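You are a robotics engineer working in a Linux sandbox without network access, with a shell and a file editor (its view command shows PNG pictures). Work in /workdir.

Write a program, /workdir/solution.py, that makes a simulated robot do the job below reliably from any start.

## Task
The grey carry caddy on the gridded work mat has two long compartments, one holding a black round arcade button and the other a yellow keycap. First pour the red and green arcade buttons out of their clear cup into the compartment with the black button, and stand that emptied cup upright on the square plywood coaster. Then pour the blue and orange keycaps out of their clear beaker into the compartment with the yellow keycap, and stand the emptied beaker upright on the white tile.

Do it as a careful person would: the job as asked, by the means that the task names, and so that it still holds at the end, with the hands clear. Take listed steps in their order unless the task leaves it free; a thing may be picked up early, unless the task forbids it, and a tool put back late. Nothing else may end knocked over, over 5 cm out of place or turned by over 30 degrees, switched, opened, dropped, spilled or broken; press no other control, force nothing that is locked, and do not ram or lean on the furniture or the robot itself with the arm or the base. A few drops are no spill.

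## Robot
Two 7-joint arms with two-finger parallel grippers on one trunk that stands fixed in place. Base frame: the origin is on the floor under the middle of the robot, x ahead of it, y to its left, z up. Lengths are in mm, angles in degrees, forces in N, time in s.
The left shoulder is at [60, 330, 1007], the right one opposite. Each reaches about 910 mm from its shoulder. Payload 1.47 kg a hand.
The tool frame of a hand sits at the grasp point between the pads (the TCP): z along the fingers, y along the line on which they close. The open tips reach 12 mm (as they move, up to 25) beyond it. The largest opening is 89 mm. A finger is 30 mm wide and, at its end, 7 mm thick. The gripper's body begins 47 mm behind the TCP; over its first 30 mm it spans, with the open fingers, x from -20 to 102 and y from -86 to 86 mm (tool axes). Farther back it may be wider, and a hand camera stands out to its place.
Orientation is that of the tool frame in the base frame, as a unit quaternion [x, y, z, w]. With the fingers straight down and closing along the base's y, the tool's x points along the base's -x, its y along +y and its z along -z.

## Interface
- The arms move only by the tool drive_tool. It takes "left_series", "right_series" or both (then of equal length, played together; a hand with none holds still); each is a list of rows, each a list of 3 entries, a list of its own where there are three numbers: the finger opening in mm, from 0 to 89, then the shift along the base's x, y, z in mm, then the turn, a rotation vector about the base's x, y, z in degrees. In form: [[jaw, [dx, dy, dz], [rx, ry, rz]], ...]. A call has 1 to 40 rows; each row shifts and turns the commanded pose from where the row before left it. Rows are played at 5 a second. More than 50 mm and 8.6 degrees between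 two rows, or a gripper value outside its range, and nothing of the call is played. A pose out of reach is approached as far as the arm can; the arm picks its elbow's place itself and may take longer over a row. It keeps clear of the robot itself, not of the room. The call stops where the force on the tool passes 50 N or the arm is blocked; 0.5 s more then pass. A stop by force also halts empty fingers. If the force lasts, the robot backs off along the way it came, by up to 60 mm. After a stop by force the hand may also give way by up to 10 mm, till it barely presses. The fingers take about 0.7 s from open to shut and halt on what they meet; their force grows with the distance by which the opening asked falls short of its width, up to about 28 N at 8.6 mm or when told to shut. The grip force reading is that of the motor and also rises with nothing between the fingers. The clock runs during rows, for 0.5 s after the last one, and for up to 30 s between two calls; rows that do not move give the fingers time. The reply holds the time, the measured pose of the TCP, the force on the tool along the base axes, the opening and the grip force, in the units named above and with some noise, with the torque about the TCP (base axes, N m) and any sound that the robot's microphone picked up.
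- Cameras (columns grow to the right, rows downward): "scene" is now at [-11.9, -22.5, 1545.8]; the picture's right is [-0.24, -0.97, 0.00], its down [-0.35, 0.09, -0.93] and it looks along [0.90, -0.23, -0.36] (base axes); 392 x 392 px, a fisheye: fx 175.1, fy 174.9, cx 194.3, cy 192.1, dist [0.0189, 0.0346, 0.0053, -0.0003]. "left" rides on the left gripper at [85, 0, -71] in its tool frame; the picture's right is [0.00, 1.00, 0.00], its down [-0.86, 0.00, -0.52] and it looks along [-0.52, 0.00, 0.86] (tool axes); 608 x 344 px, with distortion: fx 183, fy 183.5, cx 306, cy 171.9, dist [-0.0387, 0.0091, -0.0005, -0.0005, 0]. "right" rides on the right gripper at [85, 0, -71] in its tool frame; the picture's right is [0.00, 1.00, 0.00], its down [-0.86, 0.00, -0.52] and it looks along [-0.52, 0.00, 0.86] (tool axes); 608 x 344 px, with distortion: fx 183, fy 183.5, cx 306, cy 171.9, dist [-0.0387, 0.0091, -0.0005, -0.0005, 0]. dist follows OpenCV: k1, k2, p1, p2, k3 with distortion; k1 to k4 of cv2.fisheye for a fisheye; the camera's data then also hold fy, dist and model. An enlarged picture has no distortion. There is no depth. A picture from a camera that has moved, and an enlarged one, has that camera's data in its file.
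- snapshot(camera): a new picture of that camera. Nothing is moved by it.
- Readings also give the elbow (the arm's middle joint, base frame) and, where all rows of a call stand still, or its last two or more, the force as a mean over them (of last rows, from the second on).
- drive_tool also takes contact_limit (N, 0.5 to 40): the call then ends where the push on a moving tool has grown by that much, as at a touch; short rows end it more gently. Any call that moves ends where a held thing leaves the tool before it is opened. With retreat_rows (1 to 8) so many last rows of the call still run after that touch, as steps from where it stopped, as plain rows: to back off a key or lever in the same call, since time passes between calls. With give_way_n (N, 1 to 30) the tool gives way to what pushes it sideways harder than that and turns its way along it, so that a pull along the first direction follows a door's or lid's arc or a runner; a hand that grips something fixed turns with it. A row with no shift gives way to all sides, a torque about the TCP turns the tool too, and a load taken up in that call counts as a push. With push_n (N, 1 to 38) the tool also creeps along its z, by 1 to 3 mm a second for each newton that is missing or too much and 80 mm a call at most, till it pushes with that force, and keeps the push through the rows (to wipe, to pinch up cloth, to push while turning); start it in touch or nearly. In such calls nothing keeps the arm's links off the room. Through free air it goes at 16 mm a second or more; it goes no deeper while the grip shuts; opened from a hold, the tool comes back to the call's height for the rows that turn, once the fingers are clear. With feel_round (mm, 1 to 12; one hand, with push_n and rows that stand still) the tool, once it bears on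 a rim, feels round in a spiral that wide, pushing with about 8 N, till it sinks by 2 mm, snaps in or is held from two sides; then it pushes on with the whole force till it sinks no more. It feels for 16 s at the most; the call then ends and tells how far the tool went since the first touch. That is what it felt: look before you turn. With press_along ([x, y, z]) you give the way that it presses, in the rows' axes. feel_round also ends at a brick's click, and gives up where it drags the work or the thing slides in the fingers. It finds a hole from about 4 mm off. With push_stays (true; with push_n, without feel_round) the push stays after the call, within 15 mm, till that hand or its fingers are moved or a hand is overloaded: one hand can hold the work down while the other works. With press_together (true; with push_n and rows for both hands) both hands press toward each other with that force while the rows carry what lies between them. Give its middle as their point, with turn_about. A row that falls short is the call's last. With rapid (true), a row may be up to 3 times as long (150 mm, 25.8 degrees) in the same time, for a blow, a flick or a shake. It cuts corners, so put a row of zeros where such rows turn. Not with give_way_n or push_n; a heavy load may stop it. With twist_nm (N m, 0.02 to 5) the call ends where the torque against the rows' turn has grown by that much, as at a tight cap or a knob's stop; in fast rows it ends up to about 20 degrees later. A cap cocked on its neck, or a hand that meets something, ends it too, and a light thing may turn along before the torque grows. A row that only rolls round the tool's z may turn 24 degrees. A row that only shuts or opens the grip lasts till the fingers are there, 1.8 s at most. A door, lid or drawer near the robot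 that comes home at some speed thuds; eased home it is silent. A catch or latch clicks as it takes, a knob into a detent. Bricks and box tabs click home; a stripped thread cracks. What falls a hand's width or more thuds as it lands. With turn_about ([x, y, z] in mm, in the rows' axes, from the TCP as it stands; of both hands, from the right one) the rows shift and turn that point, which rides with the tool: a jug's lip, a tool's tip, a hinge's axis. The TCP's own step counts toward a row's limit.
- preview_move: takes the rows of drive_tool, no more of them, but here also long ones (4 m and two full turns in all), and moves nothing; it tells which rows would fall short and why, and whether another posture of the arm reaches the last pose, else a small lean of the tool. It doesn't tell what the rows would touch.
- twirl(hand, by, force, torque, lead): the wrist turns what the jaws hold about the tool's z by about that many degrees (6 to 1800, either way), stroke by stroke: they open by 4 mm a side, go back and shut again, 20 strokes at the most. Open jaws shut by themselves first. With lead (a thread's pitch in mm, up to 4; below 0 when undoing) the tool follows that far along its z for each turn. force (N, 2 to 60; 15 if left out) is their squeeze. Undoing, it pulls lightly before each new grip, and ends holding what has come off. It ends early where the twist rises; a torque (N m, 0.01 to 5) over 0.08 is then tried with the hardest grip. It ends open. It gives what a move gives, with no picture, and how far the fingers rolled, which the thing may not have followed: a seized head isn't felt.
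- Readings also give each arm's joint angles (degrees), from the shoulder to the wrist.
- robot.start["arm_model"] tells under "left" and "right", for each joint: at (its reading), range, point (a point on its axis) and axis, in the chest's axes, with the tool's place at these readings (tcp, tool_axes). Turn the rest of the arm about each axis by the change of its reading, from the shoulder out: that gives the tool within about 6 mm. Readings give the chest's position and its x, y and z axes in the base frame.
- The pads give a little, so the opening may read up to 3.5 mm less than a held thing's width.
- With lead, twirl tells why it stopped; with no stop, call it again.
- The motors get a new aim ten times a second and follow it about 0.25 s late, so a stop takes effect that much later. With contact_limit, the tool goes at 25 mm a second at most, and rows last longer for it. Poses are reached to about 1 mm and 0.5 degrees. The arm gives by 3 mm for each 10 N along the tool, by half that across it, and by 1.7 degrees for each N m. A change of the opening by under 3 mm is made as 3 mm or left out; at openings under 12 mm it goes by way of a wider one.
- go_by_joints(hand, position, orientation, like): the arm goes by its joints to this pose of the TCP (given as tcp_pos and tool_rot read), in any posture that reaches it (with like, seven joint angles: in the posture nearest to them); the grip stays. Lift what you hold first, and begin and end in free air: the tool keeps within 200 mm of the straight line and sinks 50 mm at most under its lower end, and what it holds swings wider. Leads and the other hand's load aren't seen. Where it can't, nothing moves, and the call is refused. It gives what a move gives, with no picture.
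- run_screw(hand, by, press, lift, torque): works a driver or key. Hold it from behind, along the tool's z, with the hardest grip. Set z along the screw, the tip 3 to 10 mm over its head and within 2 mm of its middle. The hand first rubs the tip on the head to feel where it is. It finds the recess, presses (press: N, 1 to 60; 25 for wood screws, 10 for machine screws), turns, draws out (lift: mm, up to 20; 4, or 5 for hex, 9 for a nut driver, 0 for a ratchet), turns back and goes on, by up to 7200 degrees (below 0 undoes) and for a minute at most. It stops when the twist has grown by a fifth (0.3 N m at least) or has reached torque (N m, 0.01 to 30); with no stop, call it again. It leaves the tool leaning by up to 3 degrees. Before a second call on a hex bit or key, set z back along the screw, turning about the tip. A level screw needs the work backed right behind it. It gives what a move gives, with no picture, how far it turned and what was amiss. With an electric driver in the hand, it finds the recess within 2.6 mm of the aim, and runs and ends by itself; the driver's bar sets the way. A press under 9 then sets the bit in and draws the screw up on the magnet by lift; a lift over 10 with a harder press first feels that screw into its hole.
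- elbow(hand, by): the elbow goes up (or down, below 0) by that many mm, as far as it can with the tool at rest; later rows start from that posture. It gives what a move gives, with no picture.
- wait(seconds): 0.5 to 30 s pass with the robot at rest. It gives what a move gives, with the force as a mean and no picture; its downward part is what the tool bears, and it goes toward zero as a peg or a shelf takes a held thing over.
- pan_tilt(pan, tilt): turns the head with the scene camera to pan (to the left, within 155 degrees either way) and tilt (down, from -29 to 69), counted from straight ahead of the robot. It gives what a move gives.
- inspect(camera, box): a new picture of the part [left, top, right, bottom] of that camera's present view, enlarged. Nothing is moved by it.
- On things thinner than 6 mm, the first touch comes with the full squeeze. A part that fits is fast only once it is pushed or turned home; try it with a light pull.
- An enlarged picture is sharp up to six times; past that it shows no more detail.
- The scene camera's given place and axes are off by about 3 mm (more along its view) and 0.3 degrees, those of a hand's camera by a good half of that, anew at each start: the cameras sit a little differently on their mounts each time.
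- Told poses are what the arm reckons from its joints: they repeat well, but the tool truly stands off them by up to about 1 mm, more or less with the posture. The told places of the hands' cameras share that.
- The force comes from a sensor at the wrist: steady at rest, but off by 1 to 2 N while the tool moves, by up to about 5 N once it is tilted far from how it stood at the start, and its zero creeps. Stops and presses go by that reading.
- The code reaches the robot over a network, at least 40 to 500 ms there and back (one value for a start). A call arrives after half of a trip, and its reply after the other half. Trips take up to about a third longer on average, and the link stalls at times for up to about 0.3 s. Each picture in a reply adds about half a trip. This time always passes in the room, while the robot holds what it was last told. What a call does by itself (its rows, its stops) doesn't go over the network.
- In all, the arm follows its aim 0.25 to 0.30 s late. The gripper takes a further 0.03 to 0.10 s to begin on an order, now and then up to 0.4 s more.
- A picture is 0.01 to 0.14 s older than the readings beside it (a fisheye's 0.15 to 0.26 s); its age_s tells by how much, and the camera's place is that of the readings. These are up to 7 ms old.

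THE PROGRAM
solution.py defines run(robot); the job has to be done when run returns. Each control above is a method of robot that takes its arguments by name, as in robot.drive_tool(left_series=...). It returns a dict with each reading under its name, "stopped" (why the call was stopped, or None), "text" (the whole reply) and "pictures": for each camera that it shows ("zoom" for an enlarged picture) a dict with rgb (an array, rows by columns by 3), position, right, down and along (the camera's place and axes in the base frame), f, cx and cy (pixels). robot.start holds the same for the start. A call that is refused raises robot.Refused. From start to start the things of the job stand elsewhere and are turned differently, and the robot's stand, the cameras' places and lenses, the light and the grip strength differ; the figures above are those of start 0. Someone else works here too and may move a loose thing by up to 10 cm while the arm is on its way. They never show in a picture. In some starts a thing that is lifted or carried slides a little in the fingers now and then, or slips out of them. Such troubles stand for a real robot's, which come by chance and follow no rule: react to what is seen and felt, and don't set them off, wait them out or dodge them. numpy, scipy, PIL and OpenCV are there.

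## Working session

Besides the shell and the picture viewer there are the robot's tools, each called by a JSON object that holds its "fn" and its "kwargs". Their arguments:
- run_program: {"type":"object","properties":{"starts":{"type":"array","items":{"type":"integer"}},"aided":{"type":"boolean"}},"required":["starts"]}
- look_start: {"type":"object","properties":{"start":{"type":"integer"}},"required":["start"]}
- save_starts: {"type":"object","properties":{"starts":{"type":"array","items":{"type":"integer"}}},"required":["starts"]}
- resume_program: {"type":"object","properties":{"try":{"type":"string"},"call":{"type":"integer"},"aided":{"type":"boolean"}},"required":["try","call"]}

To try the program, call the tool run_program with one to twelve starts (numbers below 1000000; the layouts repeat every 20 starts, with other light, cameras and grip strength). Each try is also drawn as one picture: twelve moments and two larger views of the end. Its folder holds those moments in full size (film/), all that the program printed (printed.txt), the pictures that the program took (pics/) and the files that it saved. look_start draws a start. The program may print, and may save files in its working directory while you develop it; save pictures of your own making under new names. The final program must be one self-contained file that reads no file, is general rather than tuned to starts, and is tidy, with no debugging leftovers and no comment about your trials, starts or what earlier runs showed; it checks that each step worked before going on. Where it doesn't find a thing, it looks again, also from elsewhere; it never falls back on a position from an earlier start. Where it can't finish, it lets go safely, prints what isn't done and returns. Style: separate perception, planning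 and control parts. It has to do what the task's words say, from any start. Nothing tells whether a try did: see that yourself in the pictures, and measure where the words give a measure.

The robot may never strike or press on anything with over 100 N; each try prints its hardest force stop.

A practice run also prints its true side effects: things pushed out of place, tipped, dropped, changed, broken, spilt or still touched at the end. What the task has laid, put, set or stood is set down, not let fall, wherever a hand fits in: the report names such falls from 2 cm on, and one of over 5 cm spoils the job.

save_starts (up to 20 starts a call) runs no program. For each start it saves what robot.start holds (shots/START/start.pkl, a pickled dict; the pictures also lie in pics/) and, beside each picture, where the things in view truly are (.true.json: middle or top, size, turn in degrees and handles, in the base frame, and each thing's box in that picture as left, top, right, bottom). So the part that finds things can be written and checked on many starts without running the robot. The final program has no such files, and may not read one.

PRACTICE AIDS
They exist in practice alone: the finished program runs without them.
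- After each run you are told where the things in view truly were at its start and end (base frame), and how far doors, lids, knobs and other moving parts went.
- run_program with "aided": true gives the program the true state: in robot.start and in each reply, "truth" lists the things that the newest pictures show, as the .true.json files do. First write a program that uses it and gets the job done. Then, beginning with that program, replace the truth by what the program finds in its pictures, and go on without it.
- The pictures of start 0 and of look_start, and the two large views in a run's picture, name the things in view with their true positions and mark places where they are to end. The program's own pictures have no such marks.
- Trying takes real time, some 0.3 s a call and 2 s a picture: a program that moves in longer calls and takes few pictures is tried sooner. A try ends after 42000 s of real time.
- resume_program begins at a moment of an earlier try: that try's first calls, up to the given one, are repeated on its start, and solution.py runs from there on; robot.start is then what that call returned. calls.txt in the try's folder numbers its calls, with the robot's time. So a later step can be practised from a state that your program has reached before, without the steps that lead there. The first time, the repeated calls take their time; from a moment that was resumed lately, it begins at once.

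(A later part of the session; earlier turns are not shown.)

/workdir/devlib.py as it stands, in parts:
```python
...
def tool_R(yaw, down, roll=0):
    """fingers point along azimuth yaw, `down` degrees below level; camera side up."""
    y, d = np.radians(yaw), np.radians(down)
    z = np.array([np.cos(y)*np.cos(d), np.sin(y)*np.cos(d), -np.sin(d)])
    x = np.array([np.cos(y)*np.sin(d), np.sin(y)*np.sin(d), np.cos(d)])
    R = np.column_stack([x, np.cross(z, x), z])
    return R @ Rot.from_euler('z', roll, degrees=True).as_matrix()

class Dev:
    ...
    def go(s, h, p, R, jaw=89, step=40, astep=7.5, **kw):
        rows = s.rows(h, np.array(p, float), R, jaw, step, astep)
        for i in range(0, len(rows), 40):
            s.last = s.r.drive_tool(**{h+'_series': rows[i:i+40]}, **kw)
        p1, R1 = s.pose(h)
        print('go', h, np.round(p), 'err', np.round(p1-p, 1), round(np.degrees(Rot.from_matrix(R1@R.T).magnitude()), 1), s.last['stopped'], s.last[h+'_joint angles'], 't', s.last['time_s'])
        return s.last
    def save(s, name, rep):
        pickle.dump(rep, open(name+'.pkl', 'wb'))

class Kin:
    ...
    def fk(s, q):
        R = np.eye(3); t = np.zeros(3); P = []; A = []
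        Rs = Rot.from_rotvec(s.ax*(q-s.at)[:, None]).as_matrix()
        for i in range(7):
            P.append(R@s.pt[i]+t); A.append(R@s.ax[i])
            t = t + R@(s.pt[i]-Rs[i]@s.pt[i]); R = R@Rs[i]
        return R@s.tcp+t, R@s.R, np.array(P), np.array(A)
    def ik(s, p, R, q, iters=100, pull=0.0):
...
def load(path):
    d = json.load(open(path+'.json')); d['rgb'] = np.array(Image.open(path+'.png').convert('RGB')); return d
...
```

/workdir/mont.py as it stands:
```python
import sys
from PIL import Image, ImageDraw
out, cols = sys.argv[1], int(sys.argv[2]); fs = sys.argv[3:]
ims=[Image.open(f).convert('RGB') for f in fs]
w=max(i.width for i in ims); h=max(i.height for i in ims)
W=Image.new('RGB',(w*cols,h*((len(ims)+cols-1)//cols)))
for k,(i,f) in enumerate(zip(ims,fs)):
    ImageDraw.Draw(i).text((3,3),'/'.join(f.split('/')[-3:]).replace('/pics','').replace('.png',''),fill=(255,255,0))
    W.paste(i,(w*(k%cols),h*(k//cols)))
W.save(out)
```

```bash
cd /workdir; cat > /tmp/mim.py <<'EOF'
import sys,re; sys.path.insert(0,'/workdir')
from devlib import *
np.set_printoptions(precision=1, suppress=True, linewidth=200)
data=[]
for s in range(6):
    st=pickle.load(open(f'/workdir/shots/{s}/start.pkl','rb'))
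    for h in ('right','left'):
        K=Kin(st,h); qs=[];tags=[]
        for l in open(f'/workdir/runs/005_start{s}/printed.txt'):
            w=l.split()
            if len(w)>2 and w[1]==h and w[0] not in('back',):
                m=re.search(r'\[([-\d., ]+)\] open',l)
                qs.append(np.radians(eval('['+m.group(1)+']'))); tags.append(w[0])
        data.append((s,h,K,qs,tags))
pickle.dump(data,open('/tmp/mim.pkl','wb'))
def step(K,q,p,R,W,n=8):
    p0,R0=K.fk(q)[:2]; rv=Rot.from_matrix(R@R0.T).as_rotvec()
    for k in range(1,n+1):
        pk=p0+(p-p0)*k/n; Rk=Rot.from_rotvec(rv*k/n).as_matrix()@R0
        for it in range(3):
            p1,R1,P,A=K.fk(q)
            e=np.r_[(pk-p1)/300,Rot.from_matrix(Rk@R1.T).as_rotvec()]
            J=np.vstack([np.cross(A,p1-P).T/300,A.T])
            q=q+W*(J.T@np.linalg.solve((J*W)@J.T+1e-5*np.eye(6),e))
    return q
for s,h,K,qs,tags in data[:6]:
    print('==',s,h)
    for i in range(1,len(qs)):
        if tags[i][0]!='T' and tags[i]!='in': continue
        p,R=K.fk(qs[i])[:2]
        q=step(K,qs[i-1],p,R,np.ones(7))
        print(tags[i],np.degrees(qs[i]),np.degrees(q-qs[i]), K.fk(qs[i])[2][3].round())
EOF
python3 /tmp/mim.py
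```

```text
== 0 right
in [-14.   34.4  15.2  99.   59.5  16.   94. ] [-0.3  0.   0.4  0.  -0.3 -0.2  0.2] [ 264. -367. 1220.]
T0 [  6.5  33.    6.   69.7  30.7  42.6 128.9] [-0.5  0.   0.8  0.  -0.6 -0.2  0.3] [ 261. -301. 1224.]
T30 [-13.   35.6  33.5  82.8  51.2  21.9  68. ] [ 2.2 -0.7 -3.3 -0.3  2.9  1.1 -1.4] [ 267. -348. 1220.]
T60 [-27.1  44.5  53.7  87.1  56.6  14.6  12. ] [-0.   0.   0.1  0.  -0.1 -0.   0. ] [ 282. -396. 1194.]
T80 [-31.5  47.9  62.1  92.3  52.    4.4 -16. ] [ 0.  -0.  -0.  -0.   0.1  0.  -0. ] [ 283. -413. 1185.]
T90 [-35.3  53.8  71.2  96.6  47.6  -7.7 -30.7] [ 0.  -0.  -0.  -0.   0.2  0.  -0.2] [ 290. -432. 1166.]
T100 [-36.2  58.1  76.2 101.   38.7 -20.4 -38.6] [-0.   0.1  0.1 -0.1  0.3 -0.  -0.4] [ 296. -440. 1151.]
T110 [-36.4  65.5  79.6 106.   23.9 -34.  -42.8] [-0.   0.2  0.3 -0.1  0.3 -0.1 -0.6] [ 308. -449. 1120.]
T125 [-36.   75.9  80.4 110.4   3.4 -47.8 -47.1] [ 0.1 -0.8 -0.8  0.  -0.4  0.   1.3] [ 322. -456. 1070.]
== 0 left
in [ -7.6  37.7  19.1  94.3  48.2  15.8 103.3] [ 1.4 -0.2 -1.7 -0.2  1.9  0.6 -1.1] [ 279.  342. 1208.]
T0 [ 16.2  39.4   5.   60.7  23.2  40.6 141.7] [-0.5  0.   0.8  0.  -0.7 -0.1  0.3] [ 276.  263. 1200.]
T30 [-3.5 41.  35.4 78.3 35.3 12.4 84.7] [ 1.1 -0.4 -1.6 -0.3  2.4  0.5 -1.5] [ 286.  313. 1200.]
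T60 [-19.   53.7  59.5  84.   24.5   2.7  38.9] [-0.   0.   0.   0.  -0.3 -0.   0.2] [ 313.  369. 1159.]
T80 [-20.   54.4  59.7  89.7  12.4  -5.8  22.5] [-0.   0.  -0.   0.  -0.1 -0.   0.1] [ 314.  374. 1156.]
T90 [-18.1  52.6  56.3  93.3   7.3 -13.4  16.5] [ 0. -0. -0.  0. -0.  0.  0.] [ 312.  366. 1162.]
T100 [-12.8  48.8  48.9  96.5   5.7 -22.   11.8] [-0.  0.  0. -0.  0. -0. -0.] [ 306.  345. 1174.]
T110 [ -5.7  46.8  41.2  98.6   6.9 -32.8   6.2] [-0.1  0.   0.1 -0.   0.1 -0.  -0.1] [ 303.  320. 1179.]
T125 [  0.2  50.9  35.8  98.7   2.9 -50.6  -0.7] [-0.1  0.1  0.2 -0.   0.  -0.  -0.2] [ 314.  298. 1159.]
== 1 right
in [ -8.7  10.9   7.1 128.9  91.3  19.8  65.7] [-0.1  0.   0.1 -0.  -0.  -0.  -0. ] [ 166. -340. 1285.]
T0 [  0.3   2.8  15.4 111.3  40.5  31.1 121.9] [-0.6  0.   0.6  0.  -0.  -0.   0. ] [ 125. -316. 1297.]
T30 [ -2.5   4.6  17.8 116.8  87.5  26.2  45.1] [-0.3  0.   0.3  0.  -0.  -0.   0. ] [ 134. -317. 1295.]
T60 [ -4.3   7.2  16.4 119.7 104.7  35.1 -12.7] [-0.2  0.   0.2 -0.  -0.  -0.  -0. ] [ 147. -322. 1291.]
T80 [ -2.1   6.1  16.5 122.1 111.8  30.3 -46.6] [-0.2  0.   0.2 -0.  -0.  -0.  -0. ] [ 142. -318. 1293.]
T90 [ -0.4   5.2  16.5 123.8 123.8  27.4 -69.4] [-0.1  0.   0.1 -0.   0.  -0.  -0. ] [ 137. -316. 1294.]
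T100 [  1.7   3.5  16.2 125.1 137.3  24.  -94. ] [-0.1  0.   0.1 -0.   0.  -0.  -0. ] [ 128. -313. 1296.]
T110 [   3.2    2.    15.3  128.6  157.    27.3 -122.1] [-0.1  0.   0.1 -0.   0.  -0.  -0. ] [ 120. -313. 1298.]
T125 [   4.1    0.9   15.2  137.6  173.6   45.2 -147.9] [-0.1  0.   0.1 -0.   0.  -0.  -0. ] [ 114. -312. 1299.]
== 1 left
in [ 10.8  13.3  -0.8 124.5  87.1  21.2  71.2] [ 0.2  0.  -0.2 -0.   0.   0.  -0. ] [ 177.  309. 1280.]
T0 [ 22.2   8.6   3.9 105.9  30.9  25.1 137.8] [ 0. -0. -0. -0.  0.  0. -0.] [ 147.  291. 1289.]
T30 [  9.6  11.5  19.5 109.   90.8  14.2  46.6] [-0.6  0.   0.7 -0.  -0.1 -0.1 -0. ] [ 163.  295. 1284.]
T60 [  9.2  13.   16.6 111.5 115.4  23.  -17.8] [-0.4  0.   0.4 -0.  -0.  -0.1 -0.1] [ 171.  297. 1281.]
T80 [ 13.6  12.6  13.5 112.8 125.9  20.  -54.2] [-0.2  0.   0.2 -0.   0.  -0.  -0. ] [ 168.  291. 1282.]
T90 [ 18.2  12.2  10.1 113.  138.5  17.1 -78.7] [-0.1  0.   0.1 -0.   0.  -0.  -0. ] [ 164.  286. 1282.]
T100 [  24.7   10.9    3.6  114.5  158.2   17.4 -109.3] [-0.1  0.   0.1 -0.   0.  -0.  -0. ] [ 156.  282. 1285.]
T110 [  54.5   10.5  -26.2  118.8  175.7   24.1 -130.8] [-23.8  -1.   24.3  -0.1   2.8  -0.2  -6.7] [ 137.  262. 1286.]
T125 [111.7  74.6 -88.5 126.7 174.9  37.9 -73.5] [-52.  -65.5  59.5   1.1  15.3   3.6 -81.3] [   4.   48. 1083.]
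== 2 right
in [-20.9  18.9   6.8 118.5  83.9  18.6  73.2] [-0.2  0.   0.2  0.  -0.1 -0.1  0. ] [ 197. -376. 1267.]
T0 [ -9.6   7.7   7.6 102.8  45.5  45.6 106.9] [-0.5  0.   0.6  0.  -0.1 -0.   0.1] [ 150. -339. 1290.]
T30 [-14.7   9.6  10.8 110.3  78.3  42.9  44.3] [-0.3  0.   0.3  0.  -0.  -0.   0. ] [ 159. -346. 1287.]
T60 [-17.5  12.6  11.1 113.4  89.6  49.2  -7.4] [-0.2  0.   0.2  0.  -0.  -0.   0. ] [ 172. -355. 1282.]
T80 [-16.4  10.6  11.5 117.6  94.8  44.7 -40.5] [-0.2  0.   0.2 -0.  -0.  -0.  -0. ] [ 163. -350. 1286.]
T90 [-15.7   8.8  11.9 120.8 101.4  42.  -58.6] [-0.1  0.   0.1 -0.  -0.  -0.  -0. ] [ 155. -346. 1289.]
T100 [-13.8   6.   12.6 124.3 113.4  36.4 -80.6] [-0.1  0.   0.1 -0.  -0.  -0.  -0. ] [ 142. -339. 1293.]
T110 [ -12.8    4.2   12.5  128.   127.8   36.9 -102.8] [-0.1  0.   0.1 -0.  -0.  -0.  -0. ] [ 133. -335. 1296.]
T125 [ -12.5    3.1   11.6  135.6  146.5   49.1 -131. ] [-0.2  0.   0.2 -0.  -0.  -0.  -0. ] [ 128. -334. 1297.]
== 2 left
in [  0.1  27.1  25.1 110.   62.9  12.2  89.3] [ 3.2 -0.5 -3.7 -0.3  2.6  1.3 -1.4] [ 236.  307. 1246.]
T0 [ 32.7  29.2   2.3  78.4  13.2  28.6 160. ] [-0.8  0.   1.1  0.  -0.9 -0.1  0.5] [ 218.  226. 1237.]
T30 [  9.7  33.5  33.2  93.7  15.7  -3.8 114.5] [ 0.2 -0.  -0.1 -0.1  0.8  0.  -0.7] [ 251.  268. 1227.]
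T60 [ -1.4  43.2  44.1  98.5  -9.3 -17.6  89.1] [ 0.  -0.  -0.1 -0.  -0.2 -0.   0.2] [ 289.  299. 1195.]
T80 [  9.6  38.3  28.7 100.7 -13.2 -21.8  74.5] [ 0.2 -0.1 -0.4 -0.  -0.6 -0.   0.7] [ 270.  269. 1209.]
T90 [ 22.1  35.4  14.7 103.   -7.2 -26.4  64. ] [ 0.2 -0.  -0.3 -0.  -0.2 -0.   0.3] [ 251.  238. 1217.]
T100 [ 39.8  34.4  -3.3 104.8   3.  -30.   53.1] [-1.7 -0.   2.5 -0.1  1.8 -0.1 -2.7] [ 222.  198. 1219.]
T110 [ 52.2  37.4 -14.2 105.4  14.4 -36.7  40.2] [ 0.2  0.  -0.2  0.  -0.1  0.   0.2] [ 204.  165. 1209.]
T125 [ 62.1  45.4 -22.1 103.   27.5 -49.1  27.3] [ 0.4  0.1 -0.5  0.1 -0.1  0.1  0.4] [ 191.  124. 1178.]
```

```bash
cd /workdir; df -h . | tail -1; cat > solution.py <<'EOF'
import sys; sys.path.insert(0,'/workdir')
from devlib import *
def run(robot):
    d = Dev(robot); st = robot.start
    for h,sg in (('right',1),('left',-1)):
        K=Kin(st,h); R=tool_R(sg*25,80,180); p=np.array([500,-sg*380,1200.])
        q,ok=K.ik(p,R,np.radians([-10,0,5,100,30,60,120]),pull=0.1)
        d.last=robot.go_by_joints(hand=h,position=p.tolist(),orientation=Rot.from_matrix(R).as_quat().tolist(),like=np.degrees(q).tolist())
        print(np.degrees(q).round(), d.last[h+'_joint angles'], d.last['time_s'])
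    d.last=robot.pan_tilt(pan=0,tilt=45)
    for c in ('right','left','scene'): robot.snapshot(camera=c)
    robot.inspect(camera='scene',box=[96,96,296,296])
    robot.inspect(camera='right',box=[150,20,460,200])
    robot.inspect(camera='left',box=[150,20,460,200])
    bk=np.array([t for t in st['truth'] if t['name']=='lab beaker'][0]['centre'])
    R=tool_R(-35,80,180)
    d.go('left',bk+[-110,80,190],R)
    robot.snapshot(camera='left'); robot.inspect(camera='left',box=[236,70,376,170])
    d.go('left',[500,150,1150],tool_R(-90,20,180))
    d.go('right',[520,-200,1180],tool_R(0,0,0) if 0 else tool_R(90,90,180))
    robot.snapshot(camera='left')
    d.go('right',[520,-200,1180],tool_R(180,90,180))
    robot.snapshot(camera='left')
    print([t for t in d.last['truth'] if 'caddy' in t['name'] or 'keycap' in t['name']])
EOF
```

```text
/dev/vda        252G  1.5G   80G   2% /
```

{"fn": "run_program", "kwargs": {"starts": [6], "aided": true}}

```text
start 6: the program ran to its end; ended at 25 s after 17 calls; force stops 0; side effects: none; picture: runs/006_start6/film.png
truly, at the start (base frame, mm): empty measuring cup middle [575.0, -280.0, 856.0], turned -90.0 degrees; caddy top [620.0, -59.0, 817.0], turned 0.0 degrees; arcade button middle [575.0, -267.0, 827.0], turned -90.0 degrees; arcade button middle [575.0, -293.0, 827.0], turned -90.0 degrees; plywood coaster middle [444.0, -316.0, 815.0], turned -170.0 degrees; lab beaker middle [588.0, 260.0, 860.0], turned 0.0 degrees; caddy top [620.0, 58.0, 817.0], turned 0.0 degrees; transfer tile middle [448.0, 249.0, 816.0], turned -168.0 degrees
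truly, at the end (base frame, mm): empty measuring cup middle [575.0, -280.0, 856.0], turned -90.0 degrees; caddy top [620.0, -59.0, 817.0], turned 0.0 degrees; arcade button middle [575.0, -267.0, 827.0], turned -90.0 degrees; arcade button middle [575.0, -293.0, 827.0], turned -90.0 degrees; plywood coaster middle [444.0, -316.0, 815.0], turned -170.0 degrees; lab beaker middle [588.0, 260.0, 860.0], turned 0.0 degrees; caddy top [620.0, 58.0, 817.0], turned 0.0 degrees; transfer tile middle [448.0, 249.0, 816.0], turned -168.0 degrees; carry caddy middle [620.0, 0.0, 918.0], turned 0.0 degrees; gridded work mat middle [705.0, 65.0, 811.0], turned -90.0 degrees; printed gear middle [745.0, -300.0, 821.0], turned -90.0 degrees
[-17.  -9.   6.  91.   7.  90. 145.] [-13.2, -9.5, 3.0, 91.0, 6.4, 90.2, 145.0] 6.3
[-17.  -9.   6.  91.   7.  90. 145.] [-11.8, -9.5, 1.9, 90.9, 5.8, 90.2, 145.4] 12.7
go left [ 478.  340. 1050.] err [-0.4 -0.2  0.6] 0.5 None [-13.8, -18.5, 7.8, 124.0, 10.1, 67.0, 135.9] t 15.9
go left [ 500  150 1150] err [ 0.7  0.2 -0.2] 0.5 None [2.9, -5.9, -8.9, 115.7, 68.2, 88.0, 69.2] t 19.0
go right [ 520 -200 1180] err [-0.3  0.1  0.7] 0.5 None [1.3, 4.9, 16.0, 75.8, -1.8, 99.5, 107.2] t 21.4
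go right [ 520 -200 1180] err [-0.7  0.3 -1.4] 0.3 None [-1.0, 4.9, 18.4, 76.3, -1.8, 99.2, 17.0] t 24.8
[{'name': 'caddy', 'top': [620.0, -59.0, 817.0], 'size': [316.0, 99.0], 'yaw': 0.0}, {'name': 'caddy', 'top': [620.0, 58.0, 817.0], 'size': [316.0, 99.0], 'yaw': 0.0}, {'name': 'carry caddy', 'centre': [620.0, 0.0, 918.0], 'size': [360.0, 260.0, 210.0], 'yaw': 0.0, 'tilt': 0, 'foot_top_z': [813.0, 1023.0], 'handles': [[620.0, 0.0, 1011.0]]}]
```

```bash
cd /workdir; P=runs/006_start6/pics; python3 mont.py view/a.png 3 $(ls $P/*.png | grep -v /000_); ls $P/*.png | tr '\n' ' '
```

```text
runs/006_start6/pics/000_left.png runs/006_start6/pics/000_right.png runs/006_start6/pics/000_scene.png runs/006_start6/pics/006_right.png runs/006_start6/pics/007_left.png runs/006_start6/pics/008_scene.png runs/006_start6/pics/009_zoom.png runs/006_start6/pics/010_zoom.png runs/006_start6/pics/011_zoom.png runs/006_start6/pics/013_left.png runs/006_start6/pics/014_zoom.png runs/006_start6/pics/018_left.png runs/006_start6/pics/020_left.png 
```

View /workdir/view/a.png

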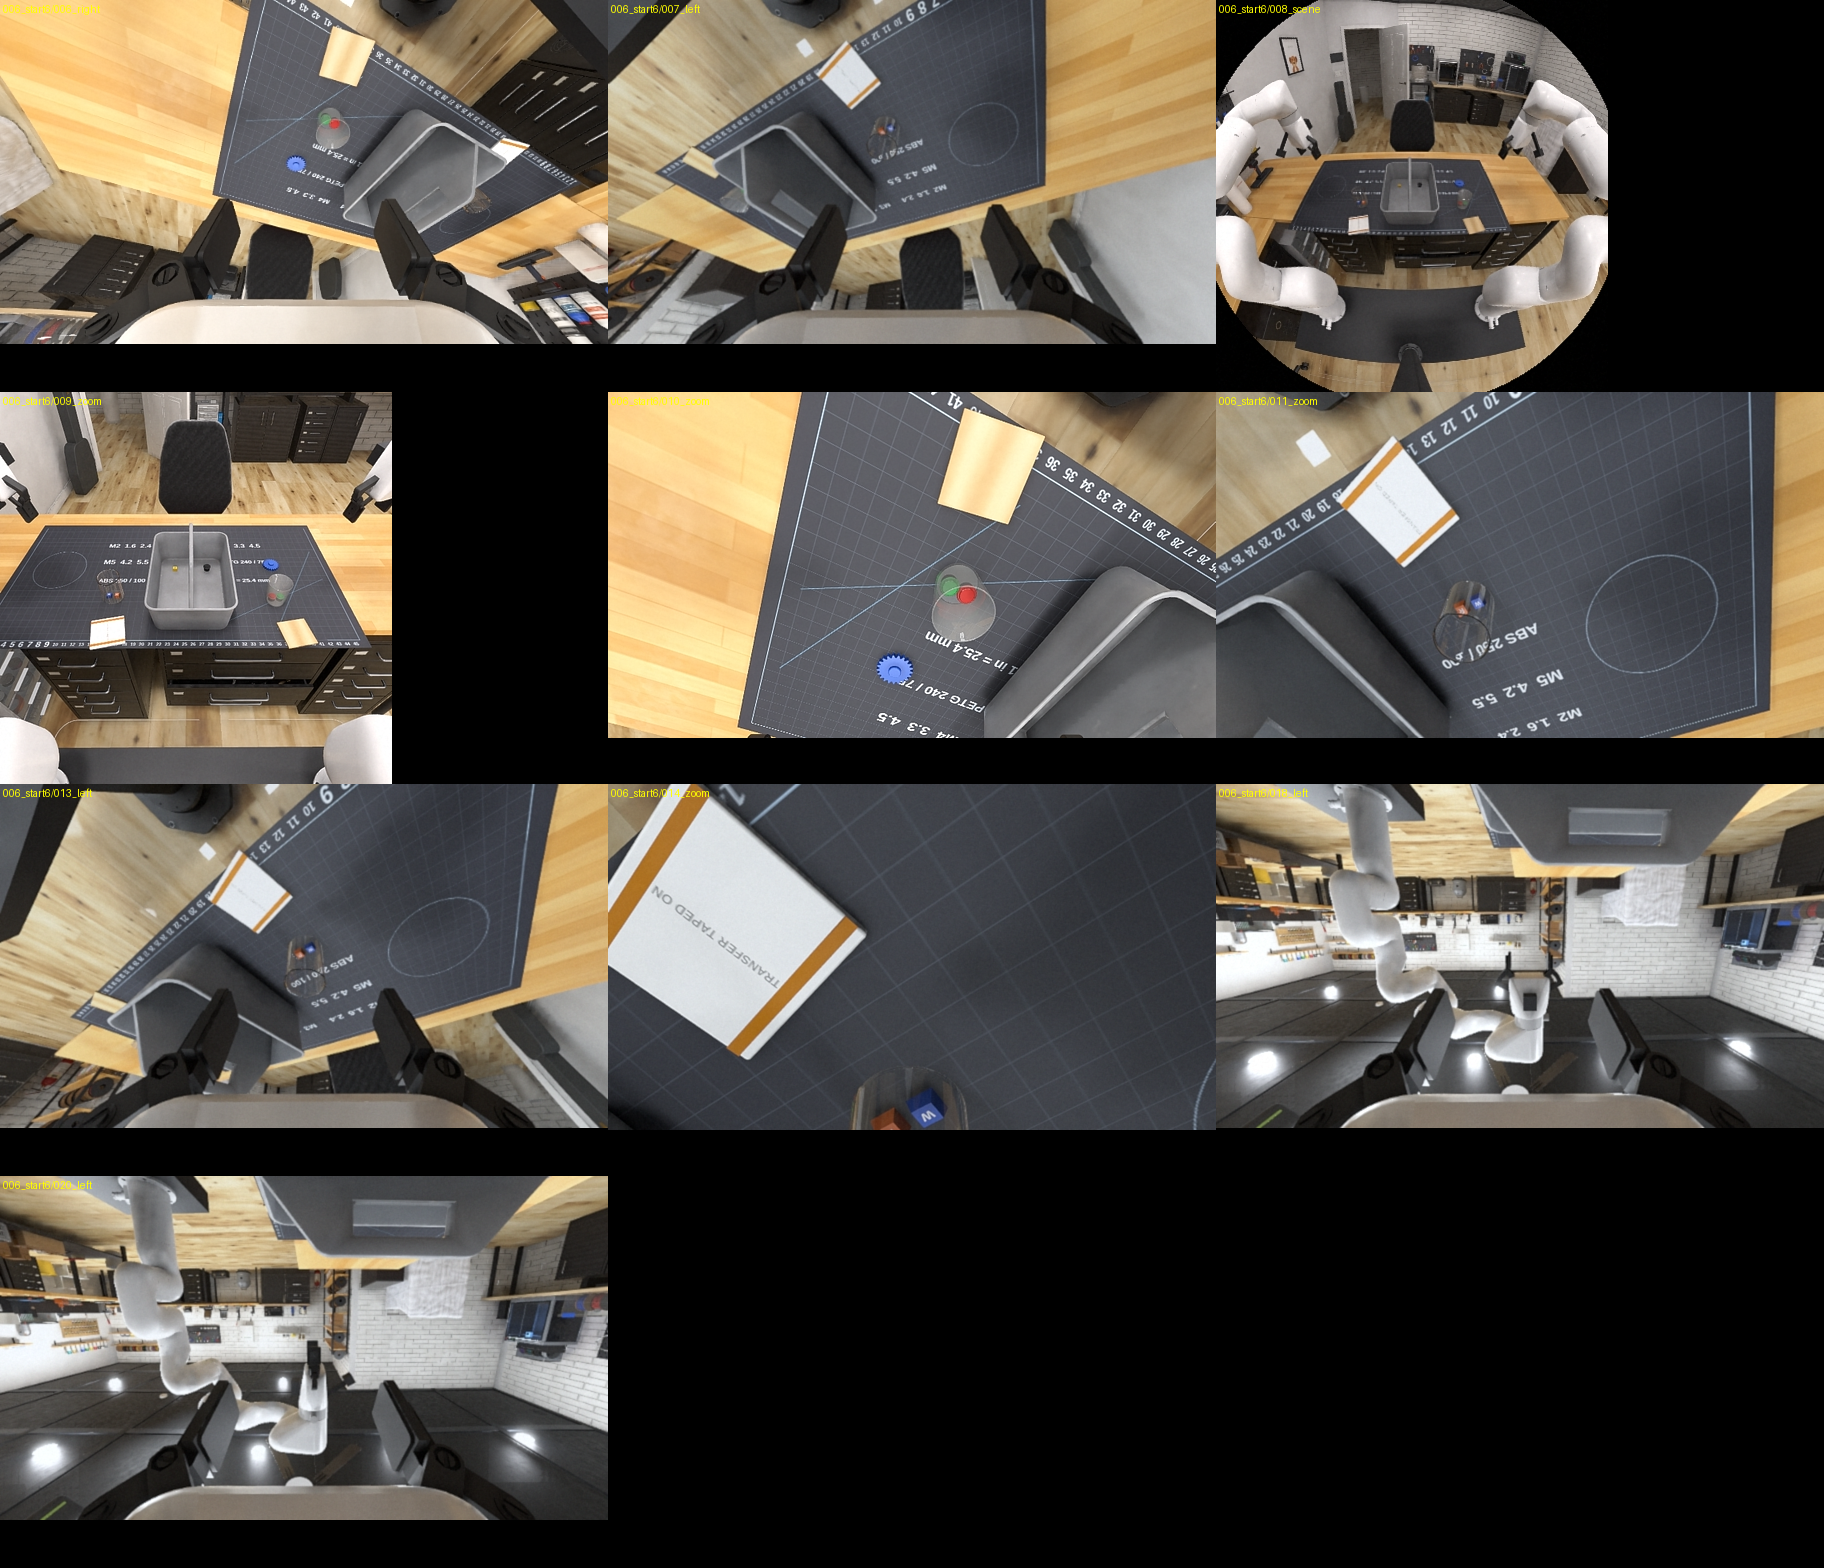

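```bash
cd /workdir; cat > /tmp/m.py <<'EOF'
import sys; sys.path.insert(0,'/workdir')
from devlib import *
P='/workdir/runs/006_start6/pics/'
out=[]
for n in ('018_left','020_left'):
    c=load(P+n)
    X,Z=np.meshgrid(np.arange(370,670,.5),np.arange(1520,1140,-.5))
    pts=np.stack([X,np.full_like(X,-200),Z],-1)-c['position']
    cam=np.stack([pts@np.array(c[k]) for k in('right','down','along')],-1).reshape(-1,3)
    K=np.array([[c['f'],0,c['cx']],[0,c['fy'],c['cy']],[0,0,1]])
    uv=cv2.projectPoints(cam,np.zeros(3),np.zeros(3),K,np.array(c['dist']))[0].reshape(X.shape+(2,)).astype(np.float32)
    im=cv2.remap(c['rgb'],uv,None,cv2.INTER_CUBIC)
    im=(255*(im/255.)**0.7).astype(np.uint8)
    for x in range(370,670,50): cv2.line(im,((x-370)*2,0),((x-370)*2,759),(0,200,0),1); cv2.putText(im,str(x-520),((x-370)*2,12),0,.4,(255,0,0))
    for z in range(1180,1520,50): cv2.line(im,(0,(1520-z)*2),(599,(1520-z)*2),(0,200,0),1); cv2.putText(im,str(1180-z),(0,(1520-z)*2),0,.4,(255,0,0))
    out.append(im)
Image.fromarray(np.hstack(out)).save('/workdir/view/a.png')
EOF
python3 /tmp/m.py
```

```text
(no output)
```

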